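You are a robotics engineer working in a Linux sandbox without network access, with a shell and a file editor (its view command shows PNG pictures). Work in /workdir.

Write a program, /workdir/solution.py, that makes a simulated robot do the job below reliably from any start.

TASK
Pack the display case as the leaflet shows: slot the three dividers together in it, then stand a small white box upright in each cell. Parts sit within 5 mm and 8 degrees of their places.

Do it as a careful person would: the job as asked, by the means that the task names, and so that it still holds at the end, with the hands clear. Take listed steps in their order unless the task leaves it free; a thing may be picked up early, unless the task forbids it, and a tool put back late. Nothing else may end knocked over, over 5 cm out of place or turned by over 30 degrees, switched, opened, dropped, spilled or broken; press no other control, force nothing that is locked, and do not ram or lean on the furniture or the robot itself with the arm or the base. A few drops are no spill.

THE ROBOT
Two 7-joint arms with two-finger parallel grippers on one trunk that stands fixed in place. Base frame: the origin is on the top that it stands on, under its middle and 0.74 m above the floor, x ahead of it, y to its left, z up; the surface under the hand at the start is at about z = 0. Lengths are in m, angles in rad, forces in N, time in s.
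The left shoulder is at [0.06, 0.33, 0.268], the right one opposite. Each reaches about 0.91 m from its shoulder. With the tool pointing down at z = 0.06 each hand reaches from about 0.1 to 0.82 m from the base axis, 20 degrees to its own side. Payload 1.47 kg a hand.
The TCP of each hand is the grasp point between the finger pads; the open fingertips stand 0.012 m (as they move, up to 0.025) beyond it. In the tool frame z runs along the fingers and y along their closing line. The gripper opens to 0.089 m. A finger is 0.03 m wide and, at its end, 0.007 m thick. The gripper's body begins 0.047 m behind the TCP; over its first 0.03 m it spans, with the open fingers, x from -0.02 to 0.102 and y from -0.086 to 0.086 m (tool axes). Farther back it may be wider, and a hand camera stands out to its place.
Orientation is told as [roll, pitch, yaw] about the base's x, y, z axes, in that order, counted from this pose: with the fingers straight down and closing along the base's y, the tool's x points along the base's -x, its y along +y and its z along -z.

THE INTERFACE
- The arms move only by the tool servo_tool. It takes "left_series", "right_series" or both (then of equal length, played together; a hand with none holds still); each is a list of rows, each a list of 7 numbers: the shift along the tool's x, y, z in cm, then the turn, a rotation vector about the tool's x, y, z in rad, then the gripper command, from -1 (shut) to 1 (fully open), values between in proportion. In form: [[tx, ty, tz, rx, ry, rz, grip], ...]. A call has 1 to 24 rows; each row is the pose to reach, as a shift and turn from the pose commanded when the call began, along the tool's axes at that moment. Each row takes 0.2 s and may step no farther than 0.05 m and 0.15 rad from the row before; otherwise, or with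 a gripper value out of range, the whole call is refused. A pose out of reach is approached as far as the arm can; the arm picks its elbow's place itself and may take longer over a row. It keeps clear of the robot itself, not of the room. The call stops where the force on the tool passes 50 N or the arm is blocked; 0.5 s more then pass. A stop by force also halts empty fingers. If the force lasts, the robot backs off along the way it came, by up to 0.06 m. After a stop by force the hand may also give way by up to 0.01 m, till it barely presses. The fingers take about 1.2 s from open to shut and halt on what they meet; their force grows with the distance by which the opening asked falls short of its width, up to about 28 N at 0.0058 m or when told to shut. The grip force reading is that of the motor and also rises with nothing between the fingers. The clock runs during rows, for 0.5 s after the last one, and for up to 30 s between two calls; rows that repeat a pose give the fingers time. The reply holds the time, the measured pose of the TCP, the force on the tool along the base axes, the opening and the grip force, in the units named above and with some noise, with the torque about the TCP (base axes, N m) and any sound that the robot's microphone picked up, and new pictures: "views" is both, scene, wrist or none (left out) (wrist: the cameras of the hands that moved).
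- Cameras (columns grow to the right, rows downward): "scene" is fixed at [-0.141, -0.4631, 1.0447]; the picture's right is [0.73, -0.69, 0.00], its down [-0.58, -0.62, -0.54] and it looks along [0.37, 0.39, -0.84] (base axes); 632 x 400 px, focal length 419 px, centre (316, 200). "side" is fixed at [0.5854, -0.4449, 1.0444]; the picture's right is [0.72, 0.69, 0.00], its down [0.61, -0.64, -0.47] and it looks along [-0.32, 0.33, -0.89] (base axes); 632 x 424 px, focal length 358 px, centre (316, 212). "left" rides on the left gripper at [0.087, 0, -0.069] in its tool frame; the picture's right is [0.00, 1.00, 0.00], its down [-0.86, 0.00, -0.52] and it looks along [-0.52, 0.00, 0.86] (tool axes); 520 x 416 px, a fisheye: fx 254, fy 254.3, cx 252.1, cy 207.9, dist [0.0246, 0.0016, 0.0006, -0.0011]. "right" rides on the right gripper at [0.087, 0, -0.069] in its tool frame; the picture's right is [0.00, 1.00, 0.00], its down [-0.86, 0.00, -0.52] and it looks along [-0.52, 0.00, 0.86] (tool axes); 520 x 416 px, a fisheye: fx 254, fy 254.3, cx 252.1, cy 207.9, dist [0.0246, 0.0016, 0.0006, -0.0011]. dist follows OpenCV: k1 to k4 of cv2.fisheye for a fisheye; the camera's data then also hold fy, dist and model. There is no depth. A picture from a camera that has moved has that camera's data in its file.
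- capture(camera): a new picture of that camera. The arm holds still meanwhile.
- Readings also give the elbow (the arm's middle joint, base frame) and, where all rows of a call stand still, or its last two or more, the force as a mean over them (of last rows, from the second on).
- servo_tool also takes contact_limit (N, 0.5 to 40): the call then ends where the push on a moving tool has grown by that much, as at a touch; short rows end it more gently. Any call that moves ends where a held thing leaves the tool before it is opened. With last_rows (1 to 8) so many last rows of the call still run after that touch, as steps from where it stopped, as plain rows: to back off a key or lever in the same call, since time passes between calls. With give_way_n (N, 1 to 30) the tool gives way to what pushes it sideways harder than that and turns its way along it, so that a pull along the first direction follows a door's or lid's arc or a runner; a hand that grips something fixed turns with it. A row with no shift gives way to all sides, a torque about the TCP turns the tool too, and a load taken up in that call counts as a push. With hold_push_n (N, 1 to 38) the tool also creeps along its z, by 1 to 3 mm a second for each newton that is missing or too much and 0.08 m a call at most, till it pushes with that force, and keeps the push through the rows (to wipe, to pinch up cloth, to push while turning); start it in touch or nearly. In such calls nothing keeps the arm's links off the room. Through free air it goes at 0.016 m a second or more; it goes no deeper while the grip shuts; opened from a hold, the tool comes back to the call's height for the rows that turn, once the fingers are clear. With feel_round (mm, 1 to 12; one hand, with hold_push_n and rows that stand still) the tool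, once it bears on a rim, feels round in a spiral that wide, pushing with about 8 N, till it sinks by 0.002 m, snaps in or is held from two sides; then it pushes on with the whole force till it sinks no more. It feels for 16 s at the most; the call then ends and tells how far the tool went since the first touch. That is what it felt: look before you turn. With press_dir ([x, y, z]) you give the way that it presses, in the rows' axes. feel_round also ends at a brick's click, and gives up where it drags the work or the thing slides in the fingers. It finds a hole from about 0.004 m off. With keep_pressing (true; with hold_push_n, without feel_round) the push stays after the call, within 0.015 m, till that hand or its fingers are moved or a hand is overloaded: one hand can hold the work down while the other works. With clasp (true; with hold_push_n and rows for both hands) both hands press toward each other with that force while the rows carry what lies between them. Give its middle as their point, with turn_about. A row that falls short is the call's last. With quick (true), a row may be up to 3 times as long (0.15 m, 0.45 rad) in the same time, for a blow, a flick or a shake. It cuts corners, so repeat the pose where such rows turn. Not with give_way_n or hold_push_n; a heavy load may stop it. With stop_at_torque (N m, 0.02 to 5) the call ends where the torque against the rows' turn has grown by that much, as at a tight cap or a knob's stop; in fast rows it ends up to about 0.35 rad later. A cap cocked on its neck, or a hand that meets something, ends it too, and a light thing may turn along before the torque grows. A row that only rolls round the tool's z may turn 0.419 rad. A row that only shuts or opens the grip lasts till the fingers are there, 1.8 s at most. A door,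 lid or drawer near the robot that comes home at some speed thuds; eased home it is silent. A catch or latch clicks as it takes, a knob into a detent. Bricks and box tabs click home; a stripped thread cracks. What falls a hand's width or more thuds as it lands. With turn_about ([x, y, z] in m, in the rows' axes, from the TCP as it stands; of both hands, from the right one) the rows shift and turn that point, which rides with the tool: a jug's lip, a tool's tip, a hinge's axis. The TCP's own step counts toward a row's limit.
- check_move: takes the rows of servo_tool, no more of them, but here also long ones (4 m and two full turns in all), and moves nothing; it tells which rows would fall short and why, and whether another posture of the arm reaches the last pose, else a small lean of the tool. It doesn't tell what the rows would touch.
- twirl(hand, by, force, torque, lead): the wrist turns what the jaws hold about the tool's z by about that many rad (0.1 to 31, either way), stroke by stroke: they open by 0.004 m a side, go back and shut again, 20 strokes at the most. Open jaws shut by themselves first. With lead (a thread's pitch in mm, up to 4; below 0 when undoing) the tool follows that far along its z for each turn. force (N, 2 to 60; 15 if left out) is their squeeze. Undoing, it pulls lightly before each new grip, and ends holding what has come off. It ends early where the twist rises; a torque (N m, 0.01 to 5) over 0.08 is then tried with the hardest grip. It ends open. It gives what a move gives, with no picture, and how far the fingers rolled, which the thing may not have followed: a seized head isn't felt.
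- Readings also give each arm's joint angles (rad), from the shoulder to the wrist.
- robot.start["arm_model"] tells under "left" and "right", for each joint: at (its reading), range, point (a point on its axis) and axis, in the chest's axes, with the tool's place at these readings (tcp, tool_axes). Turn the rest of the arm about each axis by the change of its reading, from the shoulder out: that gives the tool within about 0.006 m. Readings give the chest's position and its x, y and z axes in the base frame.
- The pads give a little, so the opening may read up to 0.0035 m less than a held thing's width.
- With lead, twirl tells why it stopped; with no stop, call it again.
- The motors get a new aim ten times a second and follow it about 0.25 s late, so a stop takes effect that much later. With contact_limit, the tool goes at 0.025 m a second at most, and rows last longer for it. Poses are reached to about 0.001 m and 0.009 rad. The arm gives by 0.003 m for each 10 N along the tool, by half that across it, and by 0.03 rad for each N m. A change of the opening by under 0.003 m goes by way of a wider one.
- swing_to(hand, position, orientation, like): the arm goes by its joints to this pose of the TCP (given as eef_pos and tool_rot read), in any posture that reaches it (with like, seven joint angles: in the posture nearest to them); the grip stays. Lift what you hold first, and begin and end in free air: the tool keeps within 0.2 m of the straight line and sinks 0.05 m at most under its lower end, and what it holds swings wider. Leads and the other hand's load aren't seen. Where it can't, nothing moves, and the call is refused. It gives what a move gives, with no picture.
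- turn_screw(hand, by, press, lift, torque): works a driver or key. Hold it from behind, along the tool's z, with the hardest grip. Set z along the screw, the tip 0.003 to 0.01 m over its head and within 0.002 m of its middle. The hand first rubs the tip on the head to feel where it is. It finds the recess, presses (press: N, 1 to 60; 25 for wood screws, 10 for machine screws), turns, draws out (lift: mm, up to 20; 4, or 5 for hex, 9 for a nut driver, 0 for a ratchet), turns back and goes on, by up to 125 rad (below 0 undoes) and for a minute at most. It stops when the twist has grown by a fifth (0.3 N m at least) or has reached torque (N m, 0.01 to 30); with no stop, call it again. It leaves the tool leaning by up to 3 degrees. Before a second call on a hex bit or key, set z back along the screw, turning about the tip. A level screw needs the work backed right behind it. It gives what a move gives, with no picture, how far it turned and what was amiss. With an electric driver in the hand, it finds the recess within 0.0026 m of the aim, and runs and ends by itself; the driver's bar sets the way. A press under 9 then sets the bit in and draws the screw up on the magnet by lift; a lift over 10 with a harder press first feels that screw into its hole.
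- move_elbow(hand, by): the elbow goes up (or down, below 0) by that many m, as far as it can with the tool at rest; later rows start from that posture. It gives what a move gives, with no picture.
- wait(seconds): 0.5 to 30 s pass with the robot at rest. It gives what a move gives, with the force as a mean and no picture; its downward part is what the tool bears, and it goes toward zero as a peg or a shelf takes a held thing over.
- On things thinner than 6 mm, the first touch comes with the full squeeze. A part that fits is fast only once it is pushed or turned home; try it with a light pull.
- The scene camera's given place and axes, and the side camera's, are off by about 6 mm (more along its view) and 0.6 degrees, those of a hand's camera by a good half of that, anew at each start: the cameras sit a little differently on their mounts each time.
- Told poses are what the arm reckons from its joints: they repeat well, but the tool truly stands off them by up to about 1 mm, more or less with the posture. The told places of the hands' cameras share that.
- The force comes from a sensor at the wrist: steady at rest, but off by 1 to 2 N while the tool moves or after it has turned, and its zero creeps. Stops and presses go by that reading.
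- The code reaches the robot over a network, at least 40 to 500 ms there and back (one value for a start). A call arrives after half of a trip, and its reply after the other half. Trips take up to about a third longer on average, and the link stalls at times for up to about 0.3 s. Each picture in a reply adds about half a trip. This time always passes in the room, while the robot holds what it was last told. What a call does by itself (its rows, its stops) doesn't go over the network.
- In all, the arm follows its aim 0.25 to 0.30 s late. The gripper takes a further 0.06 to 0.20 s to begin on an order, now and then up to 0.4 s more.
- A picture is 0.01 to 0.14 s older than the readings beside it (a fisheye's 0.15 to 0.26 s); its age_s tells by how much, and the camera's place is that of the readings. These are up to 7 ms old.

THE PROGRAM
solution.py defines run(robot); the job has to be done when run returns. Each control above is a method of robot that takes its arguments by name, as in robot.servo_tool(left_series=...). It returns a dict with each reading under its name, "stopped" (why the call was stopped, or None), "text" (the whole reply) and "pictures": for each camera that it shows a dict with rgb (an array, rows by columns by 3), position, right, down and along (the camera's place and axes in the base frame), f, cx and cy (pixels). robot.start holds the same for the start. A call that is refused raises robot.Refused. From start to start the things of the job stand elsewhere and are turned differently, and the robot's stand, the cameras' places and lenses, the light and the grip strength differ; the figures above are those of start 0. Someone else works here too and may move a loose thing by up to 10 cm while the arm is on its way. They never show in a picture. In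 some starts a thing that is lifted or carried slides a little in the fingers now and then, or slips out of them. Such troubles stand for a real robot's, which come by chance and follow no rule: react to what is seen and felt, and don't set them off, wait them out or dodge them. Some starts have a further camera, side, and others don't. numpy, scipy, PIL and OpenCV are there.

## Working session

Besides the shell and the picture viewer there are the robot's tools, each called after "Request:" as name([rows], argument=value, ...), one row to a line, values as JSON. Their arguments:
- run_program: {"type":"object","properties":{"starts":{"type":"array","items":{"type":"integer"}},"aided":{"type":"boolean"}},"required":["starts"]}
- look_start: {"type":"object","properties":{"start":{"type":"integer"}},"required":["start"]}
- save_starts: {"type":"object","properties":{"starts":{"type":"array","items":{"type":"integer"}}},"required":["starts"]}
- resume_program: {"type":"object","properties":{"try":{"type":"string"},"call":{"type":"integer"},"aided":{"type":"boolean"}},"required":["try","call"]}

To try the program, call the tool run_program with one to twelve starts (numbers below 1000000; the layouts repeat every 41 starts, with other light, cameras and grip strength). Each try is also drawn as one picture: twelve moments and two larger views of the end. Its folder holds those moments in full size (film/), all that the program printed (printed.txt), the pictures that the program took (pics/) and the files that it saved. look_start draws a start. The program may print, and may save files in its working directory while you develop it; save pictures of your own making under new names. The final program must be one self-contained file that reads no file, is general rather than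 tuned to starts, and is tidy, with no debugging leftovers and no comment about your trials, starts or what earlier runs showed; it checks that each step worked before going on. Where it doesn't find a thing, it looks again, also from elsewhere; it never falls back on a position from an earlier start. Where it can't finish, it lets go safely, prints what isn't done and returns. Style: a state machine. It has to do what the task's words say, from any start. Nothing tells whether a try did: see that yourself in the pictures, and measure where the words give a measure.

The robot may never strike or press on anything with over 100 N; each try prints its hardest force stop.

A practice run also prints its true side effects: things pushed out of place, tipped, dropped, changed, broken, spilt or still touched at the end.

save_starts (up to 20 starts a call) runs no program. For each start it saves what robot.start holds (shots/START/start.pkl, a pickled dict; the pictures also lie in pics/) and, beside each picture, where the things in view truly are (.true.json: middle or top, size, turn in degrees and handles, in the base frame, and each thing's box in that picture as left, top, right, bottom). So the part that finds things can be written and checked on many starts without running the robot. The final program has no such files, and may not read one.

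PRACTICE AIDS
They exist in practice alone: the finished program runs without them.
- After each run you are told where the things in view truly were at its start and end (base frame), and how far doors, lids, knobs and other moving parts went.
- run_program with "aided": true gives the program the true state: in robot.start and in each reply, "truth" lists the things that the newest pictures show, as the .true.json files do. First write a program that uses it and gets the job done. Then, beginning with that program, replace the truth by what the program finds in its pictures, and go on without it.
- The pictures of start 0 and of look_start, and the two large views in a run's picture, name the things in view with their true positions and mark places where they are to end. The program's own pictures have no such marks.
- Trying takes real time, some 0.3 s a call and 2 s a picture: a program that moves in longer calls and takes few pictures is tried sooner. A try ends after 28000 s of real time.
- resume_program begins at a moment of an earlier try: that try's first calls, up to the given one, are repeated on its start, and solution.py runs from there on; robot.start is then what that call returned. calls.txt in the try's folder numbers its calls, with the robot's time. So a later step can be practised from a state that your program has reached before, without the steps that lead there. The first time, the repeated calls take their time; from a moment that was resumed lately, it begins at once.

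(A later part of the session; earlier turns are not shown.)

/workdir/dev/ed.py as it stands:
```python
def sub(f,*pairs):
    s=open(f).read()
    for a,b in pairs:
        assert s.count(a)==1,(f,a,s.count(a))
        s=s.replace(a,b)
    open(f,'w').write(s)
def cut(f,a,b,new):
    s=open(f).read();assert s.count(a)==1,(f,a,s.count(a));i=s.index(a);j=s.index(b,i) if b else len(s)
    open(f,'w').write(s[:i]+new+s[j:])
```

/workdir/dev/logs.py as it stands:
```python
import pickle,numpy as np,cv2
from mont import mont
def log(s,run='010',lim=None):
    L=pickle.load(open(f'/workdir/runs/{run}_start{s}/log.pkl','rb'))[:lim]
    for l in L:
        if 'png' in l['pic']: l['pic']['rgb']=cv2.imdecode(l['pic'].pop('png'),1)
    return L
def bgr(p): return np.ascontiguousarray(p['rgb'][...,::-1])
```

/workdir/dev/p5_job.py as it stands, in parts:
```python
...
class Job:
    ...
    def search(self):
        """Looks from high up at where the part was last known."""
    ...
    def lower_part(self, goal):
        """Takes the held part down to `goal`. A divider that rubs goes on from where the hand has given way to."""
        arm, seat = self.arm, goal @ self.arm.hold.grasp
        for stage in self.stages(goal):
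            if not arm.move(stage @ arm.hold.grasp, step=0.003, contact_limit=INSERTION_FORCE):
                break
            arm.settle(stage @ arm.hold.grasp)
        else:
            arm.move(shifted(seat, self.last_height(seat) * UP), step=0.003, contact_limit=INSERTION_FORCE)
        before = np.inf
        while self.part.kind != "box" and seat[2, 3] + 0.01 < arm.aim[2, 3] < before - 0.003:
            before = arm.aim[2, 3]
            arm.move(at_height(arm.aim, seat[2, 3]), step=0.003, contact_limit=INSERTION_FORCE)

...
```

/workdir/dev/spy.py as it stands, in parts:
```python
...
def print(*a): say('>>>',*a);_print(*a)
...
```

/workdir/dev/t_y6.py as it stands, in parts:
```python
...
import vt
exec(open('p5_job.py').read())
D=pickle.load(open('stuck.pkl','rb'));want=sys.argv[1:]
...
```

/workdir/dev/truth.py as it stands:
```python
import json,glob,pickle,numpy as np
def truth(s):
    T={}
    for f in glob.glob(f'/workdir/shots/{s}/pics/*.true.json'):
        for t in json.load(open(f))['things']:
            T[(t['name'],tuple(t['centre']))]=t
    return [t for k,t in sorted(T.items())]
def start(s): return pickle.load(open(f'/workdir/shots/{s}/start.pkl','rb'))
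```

```bash
cd /workdir/dev; cat p3b_rescue.py; cat sv.py; cat exp17.py
```

```text
# ------------------------------------------------------------------------------ planning for fallen parts

SPAN_ROLL = 0.14        # of the hand, so that one finger comes down beside a flat divider before the other
SPAN_GAP = 0.005        # between that finger and the divider
NUDGE = 0.0035          # by which it then pushes the divider
TIPPING_INSET = 0.007   # from the edge of a lying box to where the fingertips press on it
TIPPING_END = -0.034    # where they have got to, from that edge's foot, when the box is raised
TIPPING_LEAN = 0.5      # of that hand, away from the rising box
RAISED = 0.78           # the angle at which the box then stands
FOLLOW_THROUGH = 0.034  # by which the fingertips go down from there to push its foot under it
MOST_SLANT = 0.95       # of a hand that stands a box on the bench
PINCH_LEANS = (0, 0.35, -0.35, 0.7, -0.7)
STANDOFF = 0.08
OPEN_GROUND = (0.3, 0)  # where both arms reach best
ALL_ROUND = np.arange(12) * np.pi / 6


@dataclass
class Seizure:
    """One way to take a part as it lies."""
    grasp: np.ndarray   # the tool's pose in the part's frame once the fingers have shut
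    reach: np.ndarray   # its pose there as the fingers arrive
    opening: float
    cost: float
    skew: float = 0     # the angle between the two poses
    first: int = 0      # where the fingers span a divider's height: the side of the one that leads
    arm: Arm = None

    def key(self):
        return tuple(self.reach.round(3).flat)


def regrasps_after(part, grasp):
    """A divider may have to be handed over; a box is righted by a quarter turn each time that it is stood down."""
    if part.kind == "box":
        return np.ceil((slant_of(grasp) - MOST_SLANT) / (np.pi / 2))
    return not suits_packing(part, grasp)


def seizures(part):
    """Pinches on all four edges, also somewhat askew, and for a divider spans across either face."""
    x, y, z = part.half
    for edge, end, lean in itertools.product(range(4), (0, np.pi), PINCH_LEANS):
        offsets = np.arange(0.01, (z if edge % 2 else x) - 0.008, 0.02)
        for offset in (*offsets, *-offsets):
            grasp = pinch(part, end, offset, lean, edge)
            if part.distance(carry(part.pose @ grasp, CAMERA_PLACE)) < 0.028:
                continue
            cost = 0.7 * abs(lean) + 0.5 * abs(offset) / x + 2 * regrasps_after(part, grasp)
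            yield Seizure(grasp, grasp, 2 * y + 0.008, cost + 1)
            for skew in (0, 0.25, -0.25, 0.5, -0.5):
                opening = min(2 * y / np.cos(skew) + 0.03 * abs(skew) + 0.016, FULL_OPENING)
                reach = grasp @ turned_about((0, 0, 0.012), (skew, 0, 0))
                yield Seizure(grasp, reach, opening, cost + 2.5 * abs(skew), abs(skew))
    offsets = np.arange(-0.1, 0.11, 0.02) if part.kind != "box" else np.zeros(0)
    for face, end, lean, first in itertools.product((-1, 1), (0, np.pi), (0, 0.35, -0.35), (-1, 1)):
        for offset in offsets[np.abs(offsets) < x - 0.018]:
            tips = frame((offset, 0, 0), (face * np.pi / 2, 0, 0)) @ tool_pose((0, 0, 0), end, lean)
            rolled = tips @ frame((0, first * SPAN_GAP, 0)) @ turned_about((0, first * z, 0), (first * SPAN_ROLL, 0, 0))
            tip = fingertip(FULL_OPENING)
            yield Seizure(backed_off(tips, tip - 0.003), backed_off(rolled, tip + 0.004), FULL_OPENING,
                          2.6 + 20 * abs(offset) + 2 * abs(lean), SPAN_ROLL, first)


def open_tips_height(tool):
    return carry(tool, lattice([0], (-FULL_OPENING / 2, FULL_OPENING / 2), [fingertip(FULL_OPENING)]))[:, 2].min()


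def needs_the_bench(tool):
    """Whether a finger has to get right down to the bench to span a divider in this pose."""
    return open_tips_height(tool) < 0.005


def levelling(tool):
    """The roll by which the hand then has to leave that pose, for its pads to get down as far as its fingertips."""
    return needs_the_bench(tool) * np.clip(np.arcsin(tool[2, 1]), -0.37, 0.37)


def end_of_span(tool, first):
    """The last pose on the way to spanning a divider in which the hand must not touch anything yet."""
    level = tool @ turned_about((0, first * FULL_OPENING / 2, fingertip(FULL_OPENING)), (levelling(tool), 0, 0))
    return shifted(level, (open_tips_height(tool) - open_tips_height(level)) * UP) @ frame((0, -0.007 * first, -0.007))


def way_in(reach):
    """The poses by which the hand comes down to `reach`, the last stretch along its fingers."""
    before = backed_off(reach, 0.04)
    return [at_height(before, max(before[2, 3] + 0.03, HAND_FLOOR + 0.04)), before, reach]


def swept_hand(poses, opening):
    balls = hand_balls(opening)
    balls[balls[:, 3] > 0.015, 3] += 0.004
    return np.concatenate([placed_balls(between(a, b, share), balls)
                           for a, b in zip(poses, poses[1:]) for share in (0, 0.15, 0.35, 0.6, 0.8)])


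def spot_of(pose):
    return tuple((pose[:2, 3] / 0.04).round())


@dataclass
class Tipping:
    """The shut fingers press on a lying box by one edge and draw it back, as one tips a book off a shelf."""
    hinge: np.ndarray   # on the edge below, which stays on the bench; x is level, toward the end that rises
    risen: float        # the angle at which the box lies
    turn: float         # of the hand, from the hinge's x
    arm: Arm = None
    grasp: np.ndarray = None    # in which the other hand takes the raised end, if it gets there

    @property
    def key(self):
        return spot_of(self.hinge), self.turn

    def stroke(self):
        """The tool's first and last pose."""
        x, _, z = carry(frame(rotvec=(0, -self.risen, 0)), (TIPPING_INSET, 0, SIZES["box"][1]))
        hand = tool_pose((FINGER_THICKNESS, 0, fingertip(0)), self.turn)
        return [self.hinge @ frame((tips, 0, z), (0, -TIPPING_LEAN, 0)) @ hand for tips in (x, TIPPING_END)]

    def outcome(self, pose, angle):
        return self.hinge @ frame(rotvec=(0, self.risen - angle, 0)) @ inverse(self.hinge) @ pose


@dataclass
class Slide:
    """The shut fingers drag or push a part over the bench."""
    arm: Arm
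    start: np.ndarray   # the tool's first and last pose
    end: np.ndarray
    pressing: bool      # on the part's upper face; else they push it by its end

    def outcome(self, pose):
        """The part lags a little behind the fingers."""
        return shifted(pose, 0.88 * (self.end - self.start)[:3, 3])


class Rescue:
    """Works out how to get a fallen part back into a grasp that suits packing."""

    def __init__(self, bench, part, margin=0.0):
        self.bench, self.part = bench, part
        solids = bench.solids([part])
        self.to_solids = np.array([inverse(solid.pose)[:3] for solid in solids])
        self.halves = np.array([solid.half for solid in solids]) + (margin, margin, 0)

    def gap(self, balls):
        """The least gap between the balls and the bench with all that is on it."""
        local = self.to_solids[..., :3] @ balls[:, :3].T + self.to_solids[..., 3:]
        outside = np.maximum(np.abs(local) - self.halves[..., None], 0)
        distances = np.sqrt((outside ** 2).sum(axis=1).min(axis=0))
        return min((distances - balls[:, 3]).min(), self.bench.room(balls, self.bench.things))

    def tightness(self, poses, opening):
        gap = self.gap(swept_hand(poses, opening))
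        return max(0, 1 - gap / 0.008) if gap > 0.0015 else np.inf

    def strain(self, poses):
        """What it costs the arms to take up their poses ({arm: pose}); infinite where a link would touch."""
        cost = sum(arm.strain(pose) for arm, pose in poses.items())
        links = {arm: arm.parked_balls for arm in self.bench.arms}
        for arm, pose in poses.items():
            joints = arm.elbow_up(pose) if np.isfinite(cost) else None
            if joints is None or abs(joints[6]) > 2.9:
                return np.inf
            links[arm] = arm.link_balls(joints)
        for arm, pose in poses.items():
            hand = placed_balls(pose, hand_balls(0.05))
            gap = min(self.gap(links[arm][3:]) - 0.01, ball_gap(hand, links[arm][:6]) - 0.014,
                      ball_gap(np.r_[links[arm], hand], links[arm.other]) - 0.018)
            cost += max(0, 1 - gap / 0.04) if gap > 0 else np.inf
        return cost

    def worst_strain(self, stages):
        worst = max(arm.strain(pose) for poses in stages for arm, pose in poses.items())
        for poses in stages:
            if np.isfinite(worst):
                worst = max(worst, self.strain(poses))
        return worst

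    def easiest_arm(self, poses):
        """(cost, arm) for the arm that goes through the poses most easily."""
        return min(((self.worst_strain([{arm: pose} for pose in poses]), arm) for arm in self.bench.arms), key=first_of)

    def seizure(self, pose, barred):
        """The best way to take the part if it lies at `pose`, rather unlike the barred ones; or None."""
        failed = list({way.key: way.skew for way in self.seizures if way.key in barred}.values())
        options = [(way.cost + slant_of(pose @ way.reach) * (2.5 if way.first else 1) + failed.count(way.skew), way)
                   for way in self.seizures if (pose @ way.reach)[2, 2] < 0.1 and way.key not in barred]
        best, least = None, np.inf
        for cost, option in sorted(options, key=first_of):
            if cost > least - 0.2:
                break
            reach = pose @ option.reach
            if not option.first and reach[2, 3] < abs(reach[2, 1]) * option.opening / 2:
                continue
            shut = end_of_span(pose @ option.grasp, option.first) if option.first else reach
            path = [*way_in(reach), shut, shifted(shut, 0.1 * UP)]
            cost += self.tightness(path, option.opening)
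            closing = np.linspace(option.opening, width_in(self.part, option.grasp), 5)[1:]
            if cost < least and any(self.gap(placed_balls(reach, hand_balls(opening))) < 0 for opening in closing):
                continue
            if cost < least and self.part.kind != "box" and not suits_packing(self.part, option.grasp):
                cost += 0.15 * min((cost for _, cost in self.takeovers(option.grasp)), default=np.inf)
            if cost < least:
                strain, arm = self.easiest_arm([path[0], reach])
                if cost + strain < least:
                    best, least = replace(option, arm=arm), cost + strain
        return best

    def seizures(self):
        return list(seizures(self.part))

    def takeovers(self, given):
        """The grasps, with their costs, in which the other hand can take a divider out of the grasp `given`."""
        giver = placed_balls(given, hand_balls(min(width_in(self.part, given) + 0.016, FULL_OPENING)))
        taker = hand_balls(approach_opening(self.part))
        by_an_end = [(pinch(self.part, end, 0, 0, edge), 20) for end in (0, np.pi) for edge in (1, 3)]
        gaps = [(grasp, cost, ball_gap(giver, placed_balls(grasp, taker)))
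                for grasp, cost in (*grasps(self.part, TAKING_OFFSETS), *by_an_end)]
        return [(grasp, cost + 4 * max(0, 1 - gap / 0.03)) for grasp, cost, gap in gaps if gap > 0.012]

    def meeting(self, giver, given, taken):
        """The pose in mid-air at which both arms best reach their grasps on the part, or None."""
        wrists = [backed_off(grasp, WRIST_LENGTH)[:3, 3] for grasp in (given, taken)]
        left = giver.side * unit(wrists[0] - wrists[1])
        ahead = unit(np.cross(left, wrists[0] + wrists[1] + 1e-4))
        level = np.eye(4)
        level[:3, :3] = ahead, left, np.cross(ahead, left)
        options = []
        for x, pitch, yaw in itertools.product((0.33, 0.27), np.arange(-3, 3.1, 0.4), (0, -0.35, 0.35)):
            pose = upright((x, 0, 0.37), yaw) @ frame(rotvec=(0, pitch, 0)) @ level
            tools = {giver: pose @ given, giver.other: pose @ taken}
            options.append((sum(slant_of(tool) - 0.5 * tool[0, 2] for tool in tools.values()) + abs(yaw), pose, tools))
        best, least = None, np.inf
        for cost, pose, tools in sorted(options, key=first_of):
            if cost < least:
                waiting = {arm: backed_off(tool, STANDOFF) for arm, tool in tools.items()}
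                cost += self.strain(tools) + self.strain(waiting) + max(self.tightness([tool] * 2, 0.05) for tool in tools.values())
                if cost < least:
                    best, least = pose, cost
        return best

    def tipping(self, pose, barred, hands=2):
        """The best way to tip the box up if it lies on one of its large faces at `pose`, or None."""
        if self.part.kind != "box" or abs(pose[2, 1]) < 0.7:
            return None
        options, side = [], np.sign(pose[2, 1])
        for quarter, turn in itertools.product(range(4), (-np.pi / 2, np.pi / 2)):
            turned = pose @ quarter_turn(quarter)
            hinge = frame(carry(turned, self.part.half * (0, -side, -1)))
            along = side * turned[:3, 0]
            ahead = unit(np.cross(along, UP))
            hinge[:3, :3] = np.transpose([ahead, along, np.cross(ahead, along)])
            way = Tipping(hinge, np.arcsin(turned[2, 2]), turn)
            if hinge[2, 3] < 0.012 and abs(along[2]) < 0.15 and way.key not in barred:
                detour = 0.5 * min(quarter, 4 - quarter) + 10 * abs(along[2])
                options += [(cost + detour, option) for cost, option in self.casts(way, pose, quarter, hands) if cost < np.inf]
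        return min(options, key=first_of, default=(0, None))[1]

    def casts(self, way, pose, edge, hands):
        """The tipping, with its cost, for each arm that can press and each grasp in which the other can help."""
        first, last = way.stroke()
        raised, stood = way.outcome(pose, RAISED), way.outcome(pose, np.pi / 2)
        path = [*way_in(first), last, shifted(last, -FOLLOW_THROUGH * UP * (hands == 1))]
        tightness = self.tightness([*path, *way_in(path[-1])[::-1]], 0)
        clear = np.isfinite(tightness) and self.gap(self.skin_at(raised)) > 0
        for arm in self.bench.arms if clear else ():
            cost = tightness + self.worst_strain([{arm: tool} for tool in (path[0], first, path[-1])])
            if hands == 1 and self.gap(self.skin_at(stood)) > 0:
                yield cost, replace(way, arm=arm)
            for end, lean in itertools.product((0, np.pi), PINCH_LEANS if hands == 2 and np.isfinite(cost) else ()):
                grasp = pinch(self.part, end, 0, lean, edge)
                high, before, reach = way_in(raised @ grasp)
                extra = self.tightness([high, before, reach, shifted(reach, 0.1 * UP)], FULL_OPENING)
                if np.isfinite(extra):
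                    extra += self.worst_strain([{arm: last, arm.other: tool} for tool in (reach, high, arm.other.aside)])
                    yield cost + extra + abs(lean) + 2 * regrasps_after(self.part, grasp), replace(way, arm=arm, grasp=grasp)

    def skin_at(self, pose):
        """Balls of no size on the part, a little above `pose`."""
        return placed_balls(shifted(pose, 0.008 * UP), load_balls(self.part, np.eye(4)))

    @property
    def leans(self):
        """Whether the part is a divider that leans on something; it is pushed along that, as a drag would slip."""
        lengthwise, _, crosswise = slopes = np.abs(self.part.pose[2, :3])
        on_bench = self.part.middle[2] - slopes @ self.part.half < 0.005
        return self.part.kind != "box" and on_bench and crosswise > 0.06 and lengthwise < 0.15

    def freeing_slide(self, barred):
        """A slide after which the part can be taken, rather one that leaves room to spare; or None."""
        trials = itertools.product((Rescue(self.bench, self.part, margin=0.008), self), self.slides(barred))
        return next((slide for plans, slide in trials
                     if any(plan(slide.outcome(self.part.pose), barred) for plan in (plans.tipping, plans.seizure))), None)

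    def slide_inward(self, barred):
        """The slide that ends nearest to open ground, or None."""
        return min(self.slides(barred), key=self.remoteness, default=None)

    def remoteness(self, slide):
        return np.linalg.norm(slide.outcome(self.part.pose)[:2, 3] - OPEN_GROUND)

    def slides(self, barred):
        """The slides that have room and do not end on a barred spot, short ones first."""
        slides = [slide for slide in map(self.push if self.leans else self.drag, self.free_shifts())
                  if slide and spot_of(slide.outcome(self.part.pose)) not in barred]
        return sorted(slides, key=lambda slide: apart(slide.start, slide.end)[0] + 0.1 * self.remoteness(slide))

    def free_shifts(self):
        pose, leans = self.part.pose, self.leans
        skin = self.skin_at(pose @ np.diag((1, 1, 0.75 if leans else 1, 1)))    # its long edges may rub along
        snug = min(0.004, self.gap(skin) - 0.0005)
        for angle in yaw_of(pose) + np.array([0, np.pi]) if leans else ALL_ROUND:
            for count in range(1, 49):
                shift = 0.005 * count * np.array([np.cos(angle), np.sin(angle), 0])
                toward_the_edge = shift[0] < -0.001 and pose[0, 3] + shift[0] < 0.05
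                if toward_the_edge or self.gap(skin + (*shift, 0)) < (snug if count < 4 else max(snug, 0.001)):
                    break
                if count in (6, 12, 20, 32, 48):
                    yield shift

    def drag(self, shift):
        """The slide by `shift` with the shut fingers on the part's upper face, or None."""
        part = self.part
        face = np.abs(part.pose[2, :3] / part.half).argmax()
        middle = part.middle + part.pose[:3, face] * np.sign(part.pose[2, face]) * part.half[face]
        spots = [middle + share * part.half[0] * part.pose[:3, 0] + 0.004 * UP for share in (0, -0.5, 0.5)]
        return self.slide(spots, ALL_ROUND[::2], shift)

    def push(self, shift):
        """The slide by `shift` with the shut fingers low behind the part's end, or None."""
        part, yaw = self.part, np.arctan2(shift[1], shift[0])
        behind = lattice([-part.half[0] - FINGER_THICKNESS - 0.006], (0, -0.01, 0.01, -0.02, 0.02, -0.03, 0.03), [0])
        spots = carry(upright((*part.middle[:2], 0.004), yaw), behind)
        return self.slide(spots, (yaw - np.pi / 2, yaw + np.pi / 2), shift + 0.006 * unit(shift))

    def slide(self, spots, headings, shift):
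        """The easiest slide from the first of the spots from which the fingertips can make it, or None."""
        for lean, spot in itertools.product((0, 0.3), spots):
            options = []
            for heading in headings:
                start = backed_off(tool_pose(spot + lean * FINGER_WIDTH / 2 * UP, heading, lean), fingertip(0))
                end = shifted(start, shift)
                path = [*way_in(start), end, way_in(end)[0]]
                if all(self.gap(swept_hand(path, opening)) > 0.0035 for opening in (0, 0.03)):
                    cost, arm = self.easiest_arm([path[0], end])
                    options += [(cost, Slide(arm, start, end, not self.leans))] if np.isfinite(cost) else []
            if options:
                return min(options, key=first_of)[1]
        return None
from vt import *
import pickle
def L(run,s): return pickle.load(open(f'/workdir/runs/{run}_start{s}/log.pkl','rb'))
def bench_of(l):
    B=Bench(mkarms());B.arms[1].other,B.arms[0].other=B.arms;B.things=[Thing(*t) for t in l['things']];B.stand=None if l['stand'] is None else Thing('stand',l['stand']);return B
if __name__=='__main__':
    ims=[];C={}
    for a in sys.argv[3:]:
        s,i=a.split(':');C[s]=C.get(s) or L(sys.argv[1],s);l=C[s][int(i)];v=mkview(l)
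        im=wire(v,[Thing(*l['part'])]) if l['part'] and l['tag']in('show','examine') else img(v);cv2.putText(im,a+' '+l['tag'],(5,15),0,.5,(0,255,255));ims.append(im)
    n=3 if len(ims)!=4 else 2
    while len(ims)%n and len(ims)>n: ims.append(0*ims[0])
    cv2.imwrite(f'/workdir/v/{sys.argv[2]}.png',np.vstack([np.hstack(ims[k:k+n]) for k in range(0,len(ims),n)]))

# short divider inserted with deliberate errors; what is felt, and whether the case comes along
_insert=Job.insert
def tr(J):
    J.arm.look();T={t['name']:t for t in CUR['truth']};c,d=T['display case'],T['short divider']
    return (np.array(c['centre'])*1e3).round().astype(int),(np.array(d['centre'])*1e3).round().astype(int),d['tilt']
def fm(a): a.come_to_rest();return np.r_[a.reading('force'),a.reading('moment')*100]
_mv=Arm.move
def mv(a,*p,**k):
    r=_mv(a,*p,**k)
    if not r and CUR.get('base') is not None:
        J=CUR['job'];say('     st',((a.pose[:3,3]-p[-1][:3,3])*1e3)[:2],round((a.pose@inverse(a.hold.grasp))[2,3]*1e3-47,1),(np.r_[a.reading('force'),a.reading('moment')*100]-CUR['base'])[:5])
    return r
Arm.move=mv
def insert(J):
    a=J.arm;rng=np.random.default_rng(int(J.robot.start['pictures']['scene']['rgb'].sum()));G=J.transfer.goal;CUR['tag']='press'
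    for n in range(30):
        if time.time()-CUR['t0']>CUR['limit']: break
        ex,ey=rng.choice([-1,1],2)*[(rng.uniform(1.5,5),rng.uniform(0,1.2)),(rng.uniform(1.5,5),rng.uniform(0,1.2)),(rng.uniform(0,1.2),rng.uniform(1.2,3)),(rng.uniform(1.5,4),rng.uniform(1,2.5))][rng.integers(4)]
        tl=rng.normal(0,.8);J.transfer.goal=shifted(G,(ex/1e3,ey/1e3,0))@frame(rotvec=(0,np.radians(tl),0));once=n%2
        J.aiming,J.misses=Aiming(J.place,inverse(J.bench.case.pose)@G),0
        a.move(J.hovering(J.transfer.goal)@a.hold.grasp,step=.015);a.settle(a.aim);c,d,t=tr(J);CUR['base']=b=fm(a)
        say(f'TRIAL {"once" if once else "full"} inj {ex:.1f} {ey:.1f} {tl:.1f} true',(d-c)[:2],t,'case',c,'sx',round(G[0,0]))
        if c[2]>42: break
        try:
            if once: J.lower_part(J.transfer.goal);res='-'
            else:
                while _ins0(J)!=J.release: pass
                res='IN'
        except Setback as e: res=str(e)
        CUR['base']=None;low=a.aim;sh=(low@inverse(a.hold.grasp))[2,3]*1e3-47
        a.move(shifted(low,.018*UP),step=.012);c,d,t=tr(J);say(f'   RESULT {res} misses {J.misses} short {sh:.0f} | up: case z',c[2],'div',(d-c),t,(fm(a)-b)[:3])
        if c[2]>42:
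            up=a.aim
            for nm,W in (('xy',[shifted(up,v) for v in((.0015,0,0),(-.0015,0,0),(0,.0015,0),(0,-.0015,0))]),('roll',[turned_about(J.part.middle,(s*.05,0,0))@up for s in(1,-1,1,-1)]),('pitch',[turned_about(J.part.middle,(0,s*.04,0))@up for s in(1,-1,1,-1)])):
                a.move(*[w for w in W for _ in(0,1)],up);c,d,t=tr(J);say('      wiggle',nm,'case z',c[2],d-c,t,(fm(a)-b)[:3])
                if c[2]<=42: break
        a.move(at_height(a.aim,(J.hovering(G)@a.hold.grasp)[2,3]),step=.01)
        J.check_hold()
    raise Done('ok')
_ins0=[c.cell_contents for c in _insert.__closure__ if callable(c.cell_contents)][0]
Job.insert=insert;CUR['names'][insert]='insert';CUR['limit']=1000
```

```bash
cd /workdir/runs; ls -d 050_*; ls 050_start140; cat 050_start140/out.txt | cut -c1-170 | head -70
```

```text
050_start130
050_start136
050_start137
050_start138
050_start140
050_start143
050_start145
050_start147
calls.txt
film
film.png
log.pkl
out.txt
pics
printed.txt
solution.py
begin
124 #16 calibrate_cameras [ 0.2  0.7 -2.5 -3.9 -1.6  0.8 -1.9] [-0.4 -5.5 -3.7 -1.8  2.3  4.6 -2.7] [285. 250.  40.] -89.98
124 #16 find_parts [] [('ca', 285, 250), ('le', 520, 193), ('sh', 193, 566), ('lo', 251, 589), ('lo', 309, 612), ('bo', 134, -34), ('bo', 153, -205), ('bo', 254, -5), ('b
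124 #16 choose the short divider left cost 0.1 lean 0.0 off 0 [193.3 566.3] 
TRIAL full inj -4.9 -0.5 -0.4 true [-5 -1] 1 case [285 250  40] sx -1
     st [ 1.  -0.4] 42.8 [ -2.   -1.   -0.4  13.  -30. ]
     st [0. 0.] 38.6 [ -2.2  -1.2  -0.3  17.  -35. ]
     st [-0.2  0.2] 33.3 [ -2.1  -0.9   0.   13.  -33. ]
     st [ 0.1 -0.3] 29.6 [ -2.2  -1.    0.   16.  -37. ]
     st [0.3 0.3] 26.6 [ -2.   -1.   -0.3  14.  -31. ]
   hold #24 -0.06 [0. 0. 0. 0. 0.]
   RESULT the short divider has slid in the fingers misses 0 short 27 | up: case z 40 div [-7  1 55] 14 [-2.3 -1.1 -0.1]
   hold #26 -0.06 [0. 0. 0. 0. 0.]
>>> Setback: the short divider has slid in the fingers
253 #26 recover left -> regrasp
253 #26 regrasp left -> show
   found short divider 0.53 [326.  28. 303.] tilt 13 err [-0.2 -0.3  0.2 -0.5]
   corrected [-4.3  0.   2.9] [ 0.3 13.5  0. ] err [-0.5  0.2  0.2 -0.5]
269 #28 show left -> hand_over
293 #28 hand_over right -> show
   found short divider 0.56 [330. -29. 300.] tilt 90 err [ 0.1 -0.2 -1.1 -0.3]
   corrected [ 0.2  0.  -0.5] [ 0.   0.1 -0. ] err [ 0.1 -0.1 -1.1 -0.3]
309 #30 show right -> hand_over
334 #30 hand_over left -> show
   found short divider 0.56 [331.  30. 301.] tilt 1 err [ 0.2 -0.3  1.1  1.1]
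   corrected [ 0.2 -0.   1.6] [-0. -1. -0.] err [-0.2  0.5  1.2  1. ]
353 #32 show left -> level
366 #33 level left -> bring
TRIAL full inj -4.9 -0.5 -0.4 true [-5  0] 1 case [284 249  40] sx 1
     st [ 2.3 -0.3] 39.7 [  1.1  -2.   -0.1  47.  -43. ]
     st [0.  0.1] 25.1 [  1.2  -1.9  -0.6  35.  -56. ]
     st [-0.2 -0.2] 15.0 [  1.   -2.8  -0.8  35.  -49. ]
     st [ 0.3 -0.1] 10.8 [  1.4  -2.7  -0.6  36.  -60. ]
   RESULT IN misses 0 short 1 | up: case z 45 div [-2  0 20] 3 [ 1.3 -2.2 -1. ]
      wiggle xy case z 44 [-2  1 21] 3 [ 0.7 -2.6 -0.6]
      wiggle roll case z 43 [-2  0 22] 3 [ 1.  -1.5 -0.7]
      wiggle pitch case z 40 [-2  0 25] 3 [ 1.2 -1.8 -0.5]
   hold #42 0.90 [-0.6  0.  -0.  -3.1 -0. ]
TRIAL once inj 0.4 -2.9 -0.5 true [ 2 -2] 0 case [284 249  40] sx 1
     st [-0.1  0.8] 23.9 [-0.7  1.3 -0.1  1.  -3. ]
     st [ 0.5 -0.1] 21.8 [-0.4  1.5 -0.3  0.  -7. ]
   RESULT - misses 0 short 22 | up: case z 40 div [-1 -3 46] 0 [ 0.2  0.1 -0.2]
TRIAL full inj -3.1 -0.7 0.8 true [-3 -1] 1 case [284 250  40] sx 1
     st [ 1.2 -0.3] 41.8 [  2.3  -0.2   0.2   4.  -20. ]
     st [0.7 0. ] 9.3 [  3.3   0.2   0.2  -3.  -32. ]
   RESULT IN misses 0 short 9 | up: case z 41 div [-2  0 32] 1 [ 1.7  0.  -0.3]
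   hold #49 0.82 [-2.7 -0.   0.3 -3.6 -0. ]
TRIAL once inj -4.9 0.4 0.2 true [-3  1] 1 case [284 249  40] sx 1
     st [0.9 0.1] 2.5 [ 2.4 -0.4 -0.2 -3.  -9. ]
   RESULT - misses 0 short 3 | up: case z 40 div [-1  0 26] 2 [ 1.9  0.1 -0.4]
   hold #52 0.91 [-1.   0.   0.1 -6.2 -0. ]
TRIAL full inj 3.6 -0.6 0.2 true [ 3 -2] 1 case [284 251  40] sx 1
     st [-0.5 -0.1] 2.4 [-1.3 -0.2  1.1  1.  -4. ]
   RESULT IN misses 0 short 2 | up: case z 40 div [ 1 -1 26] 1 [-0.8  0.   0.1]
TRIAL once inj -2.1 0.1 -0.2 true [-4  0] 1 case [286 250  40] sx 1
     st [ 0.6 -0.6] 43.9 [-0.1  0.2  0.  -3.   0. ]
     st [ 0.6 -0.1] 37.1 [-0.1 -0.2  0.2  3.  -2. ]
     st [-0.1  0.6] 31.4 [-0.2  0.  -0.3 -1.  -4. ]
     st [0.3 0. ] 26.6 [ 0.  -0.3 -0.1  1.   1. ]
     st [ 0.3 -0.3] 21.1 [ 0.7  0.   2.1 -2.  11. ]
     st [-0.2 -0.3] 20.8 [-0.2  0.3  1.1 -3.  10. ]
   RESULT - misses 0 short 21 | up: case z 40 div [-6  0 48] 18 [-0.4  0.2 -0.5]
   hold #59 0.28 [-1.   0.   0.1 -6.2 -0. ]
>>> Setback: the short divider has slid in the fingers
636 #59 recover left -> regrasp
636 #59 regrasp left -> show
   found short divider 0.54 [326.  28. 302.] tilt 11 err [ 0.5 -0.2  0.2 -0.4]
   corrected [-5.6  0.2  3.4] [-0.  18.1  0. ] err [ 0.4  0.   0.2 -0.4]
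651 #61 show left -> hand_over
677 #61 hand_over right -> show
```

```bash
cd /workdir/dev; cat spy.py; cat exp13.py; cat vt.py
```

```text
# ---- development only
import pickle,time,traceback
np.set_printoptions(precision=1,suppress=True,linewidth=220)
LOG=[];OUT=[];CUR={'tag':'','t0':time.time(),'limit':3300};_print=print
class Done(Exception): pass
def say(*a): OUT.append(' '.join(str(x) for x in a))
def print(*a): say('>>>',*a);_print(*a)
def _things(T):
    out=[]
    for t in T or []:
        k={'display case':'case','small white box':'box'}.get(t['name'],t['name'])
        if k in SIZES: out.append(Thing(k,upright(t['centre'],np.radians(t['yaw']))));out[-1].tilt=t['tilt']
    return out
class Spy:
    def __init__(s,r): s.r=r;s.start=r.start;s.Refused=r.Refused
    def __getattr__(s,n):
        def call(**k):
            try: r=getattr(s.r,n)(**k)
            except s.Refused as e: say('   refused',n,str(e)[:150]);raise
            if r.get('truth'): CUR['truth']=r['truth']
            if n=='check_move':
                if 'short' in r['text'] and not OUT[-1].startswith('   check'): say('   check:',r['text'][:30],r['text'].partition('(')[2][:90])
            elif n=='capture':
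                J=CUR['job'];a=[a for a in J.arms if a.name==k['camera']][0];p=dict(r['pictures'][a.name]);p['png']=cv2.imencode('.png',p.pop('rgb'))[1]
                LOG.append(dict(tag=CUR['tag'],name=a.name,pic=p,truth=r.get('truth'),mount=a.camera_mount,cal=a.camera_error,things=[(t.kind,t.pose,t.packed,t.astray) for t in J.bench.things if t is not J.part],stand=J.bench.stand and J.bench.stand.pose,part=J.part and (J.part.kind,J.part.pose),grasp=J.arm.hold and J.arm.hold.grasp,rd={k:v for k,v in a.readings.items() if k not in('pictures','truth','text','arm_model')}))
            else:
                h=k.get('hand') or('left' if 'left_series' in k else 'right')
                if r.get('stopped') and CUR['tag'] not in('press',) and not(CUR['tag']=='insert' and 'contact' in r['stopped'][:80] and 0): say('   stop',CUR['tag'],r['stopped'][11:60],np.array(r[h+'_eef_pos'])*1e3,'F',r[h+'_force'])
            if r.get('heard'): say('   HEARD',r['heard'])
            return r
        return call
_update=Hold.update
def _u(s,v):
    a=_update(s,v);sl=np.r_[s.slide[:3]*1e3,np.degrees(s.slide[3:])]
    if a<.75 or np.abs(sl-getattr(s,'last',0)).max()>1.2: say(f'   hold #{len(LOG)-1} {a:.2f}',sl)
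    s.last=sl;return a
Hold.update=_u
_learn=Aiming.learn
def _l(s,aim,sh): say('   miss',aim*1e3,round(sh*1e3,1));_learn(s,aim,sh)
Aiming.learn=_l
def _near(kind,p):
    c=[t for l in LOG[-2:] for t in _things(l['truth']) if t.kind==kind]
    return min(c,key=lambda t:np.linalg.norm(t.middle-p)) if c else None
def _err(kind,P):
    t=_near(kind,P[:3,3]);return t and np.r_[(P[:3,3]-t.middle)*1e3,np.degrees(tilt_of(P))-t.tilt]
_refine=Finder.polish
_rn=Job.remeasure_neighbours
def rn(J,v):
    CUR['mute']=1;old={t:t.pose for t in J.bench.things+[J.bench.stand] if t};r=_rn(J,v);CUR['mute']=0
    if r: say('   PUSHED',[(t.kind,(P[:3,3]*1e3).round(),(t.middle*1e3).round() if t in J.bench.things+[J.bench.stand] else 'gone') for t,P in old.items() if t.pose is not P or t not in J.bench.things+[J.bench.stand]])
    return r
Job.remeasure_neighbours=rn
def _r(s,poses):
    P,r=_refine(s,poses);CUR.get('mute') or say(f'   found {s.kind} {r:.2f}',(P[:3,3]*1e3).round(),'tilt',round(np.degrees(tilt_of(P))),'err',_err(s.kind,P));return P,r
Finder.polish=_r
_correct=Hold.correct
def _c(s,P):
    g=s.grasp;_correct(s,P);d=inverse(g)@s.grasp;say('   corrected',d[:3,3]*1e3,np.degrees(rotvec_of(d)),'err',_err(s.part.kind,CUR['job'].arm.pose@inverse(s.grasp)))
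Hold.correct=_c
_st=Job.stroke
def st(J,a,s,e):
    f=_st(J,a,s,e);d=unit((s-e)[:3,3]);say('   F',round(f@d,1),round(f[2],1));return f
Job.stroke=st
QUIET='raise_hands survey find_case take_stock approach grip lift bring align insert release judge find_fallen'.split()
def _wrap(name):
    f=getattr(Job,name)
    def g(J):
        if time.time()-CUR['t0']>CUR['limit']: raise Done('TIME')
        CUR['tag']=name;r=f(J);a=J.arm;pre=f"{a.readings['clock']:.0f} #{len(LOG)-1} {name}"
        if name=='calibrate_cameras': say(pre,*[np.r_[b.camera_error[:3]*1e3,np.degrees(b.camera_error[3:6])*10,b.camera_error[6]*1e3] for b in J.arms],J.bench.case.middle*1e3,round(np.degrees(yaw_of(J.bench.case.pose)),2))
        elif name=='find_parts': say(pre,J.missing,[(t.kind[:2],*(t.middle[:2]*1e3).round().astype(int).tolist()) for t in J.bench.things if not t.packed])
        elif name=='choose':
            if r==J.approach: t=J.transfer;say(pre,J.place.name,t.arm.name,f'cost {t.cost:.1f} lean {np.arcsin(t.grasp[2,0]):.1f} off {t.grasp[0,3]*1e3:.0f}',t.part.middle[:2]*1e3,'' if t.packs else 'RELAY')
        elif name=='regrasp' and r==J.bring: t=J.transfer;say(pre,f'cost {t.cost:.1f} slant {slant_of(t.goal@t.grasp):.2f} tilt {tilt_of(t.goal):.1f}',t.goal[:2,3]*1e3)
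        elif name=='press': say('  ',pre,'misses',J.misses)
        elif name=='rescue':
            w=J.remedy;say(pre,CUR['names'][r.__func__],f'{w.arm.name} first {w.first} cost {w.cost:.1f} slant {slant_of(J.part.pose@w.reach):.1f} at {w.grasp[:3,3]*1e3} suits {suits_packing(J.part,w.grasp)}' if isinstance(w,Seizure) else (w.arm.name,round(np.degrees(yaw_of(w.hinge))),round(float(w.risen),2),'alone' if w.grasp is None else 'two') if isinstance(w,Tipping) else (w.arm.name,'SHOVE' if Rescue(J.bench,J.part).leans else 'drag',((w.end-w.start)[:2,3]*1e3).round()) if isinstance(w,Slide) else '')
        elif name not in QUIET: say(pre,a.name,'->',CUR['names'].get(getattr(r,'__func__',0)))
        return r
    setattr(Job,name,g);CUR.setdefault('names',{})[g]=name
for _n in QUIET+'calibrate_cameras find_parts choose set_down press inspect revisit recover search examine rescue seize ease_up lift_out catch push_upright tip_up slide regrasp show hand_over level lay_aside remeasure_case finish'.split():
    if hasattr(Job,_n): _wrap(_n)
def run(robot):
    say('begin')
    try:
        CUR['job']=J=Job(Spy(robot));J.run()
    except Done as e: say('DONE',e)
    except Exception: say(traceback.format_exc()[-900:]);raise
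    finally:
        say('real s',round(time.time()-CUR['t0']),'cpu',round(time.process_time()));pickle.dump(LOG,open('log.pkl','wb'));open('out.txt','w').write('\n'.join(OUT)+'\n')

# forced drops, to practise the rescue
_bring=Job.bring
def drop(J,rng,lo=.03,hi=1):
    a=J.arm;end=lifted(J.part,J.transfer.goal)@a.hold.grasp
    path=next(filter(a.can_follow,J.routes(a,a.aim,end,a.hold)))
    k=int(rng.uniform(lo,hi)**.9*len(path));first=max(0,k-8)
    if first: a.move(*path[:first],step=.048)
    rest=(path[first:]+[path[-1]]*6)[:k-first+8];rows=a.rows(rest)
    for r in rows[a.name+'_series'][max(0,k-first-1):]: r[6]=1 if J.part.kind=='box' else -.5
    a.note(J.robot.servo_tool(**rows),rest[-1]);say('DROP',J.part.kind,k,'of',len(path),path[k][:2,3]*1e3);a.set_opening(0);J.check_grip()
def bring(J):
    if not hasattr(J,'rng'):
        J.rng=np.random.default_rng(int(J.robot.start['pictures']['scene']['rgb'].sum())+SEED);J.todo=DROPS(J.rng)
    n=sum(p.part is not None for p in J.places)
    if not J.todo and n>J.lastn and STOP: raise Done('ok')
    if J.todo and n>=J.todo[0]: J.lastn=n;J.todo.pop(0);drop(J,J.rng)
    return _bring(J)
Job.bring=bring;CUR['names'][bring]='bring'
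SEED=2;STOP=True;CUR["limit"]=2200;MOST_SETBACKS=22;MOST_RESCUES=20
DROPS=lambda r:[0,0,1,1,2,2,2]
import sys,time,os
exec(''.join(open(f'/workdir/dev/{p}.py').read() for p in('p1_geometry','p2_arm','p3_plan','p3b_rescue','p4_vision','p4b_fallen')))
from logs import log,bgr,mont
from truth import truth
np.set_printoptions(precision=2,suppress=True,linewidth=200)
_A={}
class FA(Arm):
    def __init__(s,name,oth=None):
        if not _A: _A.update({a.name:a for a in mkarms()})
        s.__dict__.update(_A[name].__dict__);s.robot=None;s.camera_error=np.zeros(7);s._o=oth;s.other=oth or FA('left' if name=='right' else 'right',s)
    def reading(s,w): return np.array((s._o or s).readings[f"{s.name}_{w}"])
def things_of(T):
    out=[]
    for t in T:
        k={'display case':'case','small white box':'box'}.get(t['name'],t['name'])
        if k not in SIZES: continue
        c=list(t['centre'])
        if k=='box' and abs(c[2]-.058)<.0011: c[2]=.0575
        P=upright(c,np.radians(t['yaw']))
        if k=='leaflet': P=P@frame((0,-0.023,0),(-LEAFLET_LEAN,0,0))
        out.append(Thing(k,P)); out[-1].tilt=t['tilt']
    return out
def views(s,run='010'):
    A={h:FA(h) for h in('left','right')};V=[]
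    for l in log(s,run):
        if l['name'] not in A: continue
        a=A[l['name']];a.readings=l['rd'];a.camera_mount=l.get('mount',inverse(a.pose)@camera_pose(l['pic']));v=View(l['pic'],a);v.tag=l['tag'];v.truth=things_of(l['truth'] or []);v.rd=l['rd'];v.opening=a.opening;V.append(v)
    return A,V
def img(v): return np.ascontiguousarray((v.rgb[...,::-1]-4).astype(np.uint8))
def draw(v,things,im=None,col=(0,255,0),k=1):
    im=img(v) if im is None else im
    for t in things:
        x,y,z=t.half
        loop=[(-x,-y,z),(x,-y,z),(x,y,z),(-x,y,z),(-x,-y,z)] if t.kind!='leaflet' else [(-x,0,z),(x,0,z),(x,0,-z),(-x,0,-z),(-x,0,z)]
        P=np.concatenate([np.linspace(a,b,8) for a,b in zip(loop,loop[1:])])
        cv2.polylines(im,[(((v.pixels(carry(t.pose,P))+.5)*k-.5)*16).astype(np.int32)],False,col,1,cv2.LINE_AA,4)
    return im
S=(18,0,29,6,22,8,33,2)
def views2(s,run,lim=None):
    """views with the calibration, things and grasp that the program had"""
    V=[];L=log(s,run,lim);cal={}
    for l in L: cal[l['name']]=l['cal']
    for i,l in enumerate(L):
        a=FA(l['name']);a.readings=l['rd'];a.camera_mount=l['mount'];a.camera_error=cal[l['name']]
        v=View(l['pic'],a);v.i=i;v.tag=l['tag'];v.truth=things_of(l['truth'] or []);v.rd=l['rd'];v.opening=a.opening
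        v.things=[Thing(*t) for t in l['things']];v.part=l['part'] and Thing(*l['part']);v.grasp=l['grasp'];V.append(v)
    return V
def near(v,kind,p):
    c=[t for t in v.truth if t.kind==kind]
    return min(c,key=lambda t:np.linalg.norm(t.middle-p)) if c else None
def rel(a,b): d=inverse(a)@b;return np.r_[d[:3,3]*1e3,np.degrees(wrap(yaw_of(d),np.pi))]
def show(v,thing,reach,hid,k=2,crop=None):
    im=cv2.resize(img(v),None,fx=k,fy=k,interpolation=cv2.INTER_CUBIC)
    S_=sight(v,thing,reach,hid)
    for (m,p),e in zip(S_,misses(v,thing.pose,S_)):
        cv2.circle(im,tuple((((p+.5)*k-.5)*16).astype(int).tolist()),40,(0,160,0) if abs(e)<1 else (0,0,255),-1,cv2.LINE_AA,4)
    return im if crop is None else im[crop[1]*k:crop[3]*k,crop[0]*k:crop[2]*k]
def mkview(l):
    a=FA(l['name']);a.readings=l['rd'];a.camera_mount=l['mount'];a.camera_error=l['cal'];p=dict(l['pic']);p['rgb']=cv2.imdecode(p['png'],1)
    v=View(p,a);v.tag=l['tag'];return v
def falls(pat='*'):
    import glob,pickle
    return [o for f in sorted(glob.glob(f'/workdir/data/fall_{pat}.pkl')) for o in pickle.load(open(f,'rb'))]
class FR:
    import pickle
    start=pickle.load(open('/workdir/shots/0/start.pkl','rb'))
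def mkarms():
    rd=dict(FR.start);return [Arm(FR,n,rd) for n in('right','left')]
def mkbench(o,fitted=()):
    B=Bench(mkarms());B.things=[Thing(*t) for t in o['L'][0]['things']]
    for t in B.things:
        for f in fitted:
            if t.packed and t.kind==f.kind and np.linalg.norm(t.middle-f.middle)<.03: t.pose=f.pose
    B.stand=standing('stand',(*o['stand']['centre'][:2],np.radians(o['stand']['yaw'])));return B
def wire(v,things,im=None,col=(0,255,0)):
    im=img(v) if im is None else im
    for t in things:
        C=lattice(*[(-h,h) for h in t.half])
        for a,b in itertools.combinations(C,2):
            if np.sum(a!=b)==1: cv2.polylines(im,[(v.pixels(carry(t.pose,np.linspace(a,b,8)))*16).astype(np.int32)],False,(0,0,255) if col==(0,255,0) and min(a[2],b[2])>0 else col,1,cv2.LINE_AA,4)
    return im
```

```bash
cd /workdir/runs; cat > /workdir/dev/t_st.py <<'E'
import re,glob,numpy as np
for f in sorted(glob.glob('/workdir/runs/050_*/out.txt')):
    T=open(f).read().split('TRIAL')[1:]
    print(f[-16:-8])
    for t in T:
        L=t.split('\n');head=L[0]
        st=[[float(x) for x in re.findall(r'-?\d+\.?\d*',l)] for l in L if l.startswith('     st')]
        res=[l for l in L if 'RESULT' in l]
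        if not res or not st or st[0][2]<10: continue
        seq=[]
        for l in L:
            if 'RESULT' in l: break
            if l.startswith('     st'):
                s=[float(x) for x in re.findall(r'-?\d+\.?\d*',l)];seq.append(f'{s[2]:.0f}({np.hypot(s[0],s[1]):.1f})')
            if l.startswith('   miss'): seq.append('M')
        r=res[0];m=re.search(r'case z (\d+) div \[.*?\] (\d+)',r)
        print('  ',head[1:5],re.search(r'true (\[.*?\] \d+)',head)[1],' '.join(seq),'=>',r[10:14],'cz',m[1],'tilt',m[2])
E
python /workdir/dev/t_st.py
```

```text
start130
   full [3 0] 3 41(0.6) => IN m cz 40 tilt 2
   once [-6  0] 0 46(0.4) 44(0.6) => - mi cz 40 tilt 2
   full [-5  0] 3 17(2.1) 4(1.3) => IN m cz 45 tilt 3
   full [1 0] 0 61(0.5) 48(0.5) 21(0.5) 18(0.1) => IN m cz 40 tilt 2
   once [1 0] 1 43(0.7) 43(0.6) => - mi cz 40 tilt 0
   full [1 0] 0 64(0.5) 52(0.6) 43(0.4) 43(0.6) M 43(0.5) 43(0.1) M 19(0.4) 12(0.4) 10(0.5) => IN m cz 40 tilt 1
   full [1 1] 1 44(0.1) 44(0.5) M 43(0.7) 43(0.5) M 1(0.3) => IN m cz 40 tilt 0
start136
   full [6 1] 0 46(0.1) 45(0.8) M 41(1.2) 41(0.0) M 46(0.3) 45(0.6) M 0(0.8) => IN m cz 40 tilt 1
   once [ 2 -1] 1 41(1.1) 41(0.4) => - mi cz 40 tilt 1
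   once [ 6 -2] 2 44(0.2) 43(0.5) => - mi cz 40 tilt 3
   full [ 3 -2] 0 44(0.4) 42(0.7) M -0(0.3) => IN m cz 40 tilt 0
   once [3 0] 0 42(0.8) 42(0.5) => - mi cz 40 tilt 0
   full [3 2] 1 45(0.4) 44(0.1) M 39(0.6) => IN m cz 57 tilt 1
start137
   full [3 1] 0 41(1.0) 40(0.6) M 46(0.4) 46(0.7) M -0(1.0) => IN m cz 40 tilt 0
   once [5 0] 1 44(0.5) 44(0.7) => - mi cz 40 tilt 1
   once [1 3] 1 17(0.7) => - mi cz 55 tilt 1
   full [ 3 -2] 3 43(1.3) 42(0.7) M 3(0.2) => IN m cz 40 tilt 2
   once [4 2] 0 46(0.6) 46(0.6) => - mi cz 40 tilt 0
start138
   full [-4 -2] 0 45(0.2) 42(0.3) M 46(0.7) 45(0.4) M 0(0.5) => IN m cz 47 tilt 0
   once [-4  2] 0 44(0.6) 42(0.3) => - mi cz 40 tilt 4
   full [ 0 -4] 0 29(1.1) 29(0.5) M 0(0.9) => IN m cz 40 tilt 0
   once [-2 -2] 1 19(0.4) => - mi cz 40 tilt 1
start140
   full [-5 -1] 1 43(1.1) 39(0.0) 33(0.3) 30(0.3) 27(0.4) => the  cz 40 tilt 14
   full [-5  0] 1 40(2.3) 25(0.1) 15(0.3) 11(0.3) => IN m cz 45 tilt 3
   once [ 2 -2] 0 24(0.8) 22(0.5) => - mi cz 40 tilt 0
   full [-3 -1] 1 42(1.2) 9(0.7) => IN m cz 41 tilt 1
   once [-4  0] 1 44(0.8) 37(0.6) 31(0.6) 27(0.3) 21(0.4) 21(0.4) => - mi cz 40 tilt 18
start143
start145
   full [ 3 -1] 0 41(0.7) 41(0.2) M -0(0.4) => IN m cz 40 tilt 0
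   full [ 1 -1] 1 24(0.7) 24(0.2) => IN m cz 40 tilt 0
   once [-7  1] 2 44(0.8) 41(0.6) => - mi cz 40 tilt 4
   full [-4  0] 0 42(1.5) 41(0.2) M 49(1.6) 49(0.6) M 7(0.9) => IN m cz 40 tilt 4
   once [ 5 -3] 4 48(0.5) 48(0.6) => - mi cz 40 tilt 4
   full [ 2 -2] 3 25(0.1) 18(0.4) 17(0.4) => IN m cz 40 tilt 3
start147
   once [4 3] 1 43(1.2) 25(1.4) 20(0.6) 12(0.6) => - mi cz 56 tilt 2
   full [-4  1] 0 45(0.4) 41(0.6) 39(0.6) M 0(0.9) => IN m cz 40 tilt 1
   full [5 0] 1 44(0.9) 42(0.3) M 47(0.4) 46(0.5) M -0(0.4) => IN m cz 40 tilt 1
```

```bash
cd /workdir/dev; python - <<'E'
from ed import *
sub('p5_job.py',("< before - 0.003:\n            before = arm.aim","< before - 0.008:\n            before = arm.aim"))
E
OMP_NUM_THREADS=1 python sv.py 049 span 146:56 139:39 145:61 146:57 139:40 145:62; for s in 146 139 145; do echo == $s; grep -n -B6 -A12 -m1 -E "#(57|40|62) show" ../runs/049_start$s/out.txt | cut -c1-150; done
```

```text
== 146
38-   stop seize row 7 (right hand): the force on the tool changed [406.3  73.6  12.8] F [0.0, 0.0, 0.7]
39-682 #55 seize right -> lift_out
40-690 #55 lift_out right -> regrasp
41-690 #55 regrasp right -> show
42-   found short divider 0.51 [335. -25. 278.] tilt 123 err [  8.2   8.1 -13.3  40.5]
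43-   corrected [ -2.7 -10.   19.8] [165.    0.2   0.6] err [  8.2   8.1 -13.3  40.5]
44:704 #57 show right -> hand_over
45->>> Setback: the left hand did not get hold of the short divider
46-736 #57 recover right -> regrasp
47-736 #57 regrasp right -> show
48-   found short divider 0.54 [325. -32. 303.] tilt 116 err [ 5.   6.1 -9.8 33.3]
49-   corrected [ 2.3 -3.8  3.2] [ 6.8  3.2 -5.4] err [ 5.   6.1 -9.8 33.3]
50-760 #59 show right -> hand_over
51-   stop hand_over row 16 (left hand): the force on the tool changed [386.7  64.5 357.8] F [-0.2, 0.0, 0.1]
52->>> Setback: the left hand did not get hold of the short divider
53-790 #59 recover right -> regrasp
54-790 #59 regrasp right -> show
55-   found short divider 0.53 [333. -27. 301.] tilt 117 err [ 7.9  9.5 -8.  34.3]
56-   corrected [-1.   3.6  0.5] [-1.2  1.3 -2.3] err [ 7.9  9.5 -8.  34.3]
== 139
26-   stop seize row 6 (right hand): the force on the tool changed [412.5  74.6  13.7] F [0.0, 0.1, -0.1]
27-455 #38 seize right -> lift_out
28-462 #38 lift_out right -> regrasp
29-462 #38 regrasp right -> show
30-   found short divider 0.45 [339. -21. 280.] tilt 123 err [ 12.5  12.7 -10.   39.6]
31-   corrected [ -7.5 -26.6  14.4] [164.1 -18.5  -6.6] err [ 12.5  12.7 -10.   39.6]
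32:475 #40 show right -> hand_over
33->>> Setback: the left hand did not get hold of the short divider
34-506 #40 recover right -> regrasp
35-506 #40 regrasp right -> show
36-   found short divider 0.48 [307. -54. 289.] tilt 65 err [-10.6 -12.2 -19.5 -15.7]
37-   corrected [ 12.4 -33.   25.1] [-166.8   41.1   21.3] err [-10.6 -12.2 -19.5 -15.7]
38-527 #42 show right -> hand_over
39-   stop hand_over row 19 (left hand): the force on the tool changed [252.1  23.8 412.7] F [-0.4, -0.9, 0.1]
40->>> Setback: the left hand did not get hold of the short divider
41-552 #42 recover right -> regrasp
42-552 #42 regrasp right -> show
43-   found short divider 0.46 [345. -12. 313.] tilt 76 err [1.8 4.5 1.9 0.7]
44-   corrected [-4.3  4.6 16.7] [  9.8  -4.3 -20. ] err [1.8 4.5 1.9 0.7]
== 145
44-   stop seize row 9 (right hand): the force on the tool changed [302.7 -75.6  12. ] F [0.1, 0.3, 0.3]
45-742 #60 seize right -> lift_out
46-749 #60 lift_out right -> regrasp
47-749 #60 regrasp right -> show
48-   found short divider 0.48 [330. -22. 278.] tilt 124 err [  4.1  12.1 -13.3  41.1]
49-   corrected [ 2.8 -5.4 21.3] [164.4   4.    4.4] err [  4.1  12.1 -13.3  41.1]
50:762 #62 show right -> hand_over
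51->>> Setback: the left hand did not get hold of the short divider
52-794 #62 recover right -> regrasp
53-794 #62 regrasp right -> show
54-   found short divider 0.48 [309. -47. 292.] tilt 116 err [-17.1  -5.  -20.4  33.4]
55-   corrected [  6.5 -28.8 -14. ] [ 7.2  3.2 -6.5] err [-17.1  -5.  -20.4  33.4]
56-813 #64 show right -> hand_over
57->>> Setback: the left hand did not get hold of the short divider
58-846 #64 recover right -> regrasp
59-846 #64 regrasp right -> show
60-   found short divider 0.57 [364. -78. 283.] tilt 66 err [ 17.3 -52.8 -37.9 -16.9]
61-   corrected [-98.6  51.2  67.9] [164.3  60.5  34.1] err [ 17.3 -52.8 -37.9 -16.9]
62-865 #66 show right -> hand_over
```

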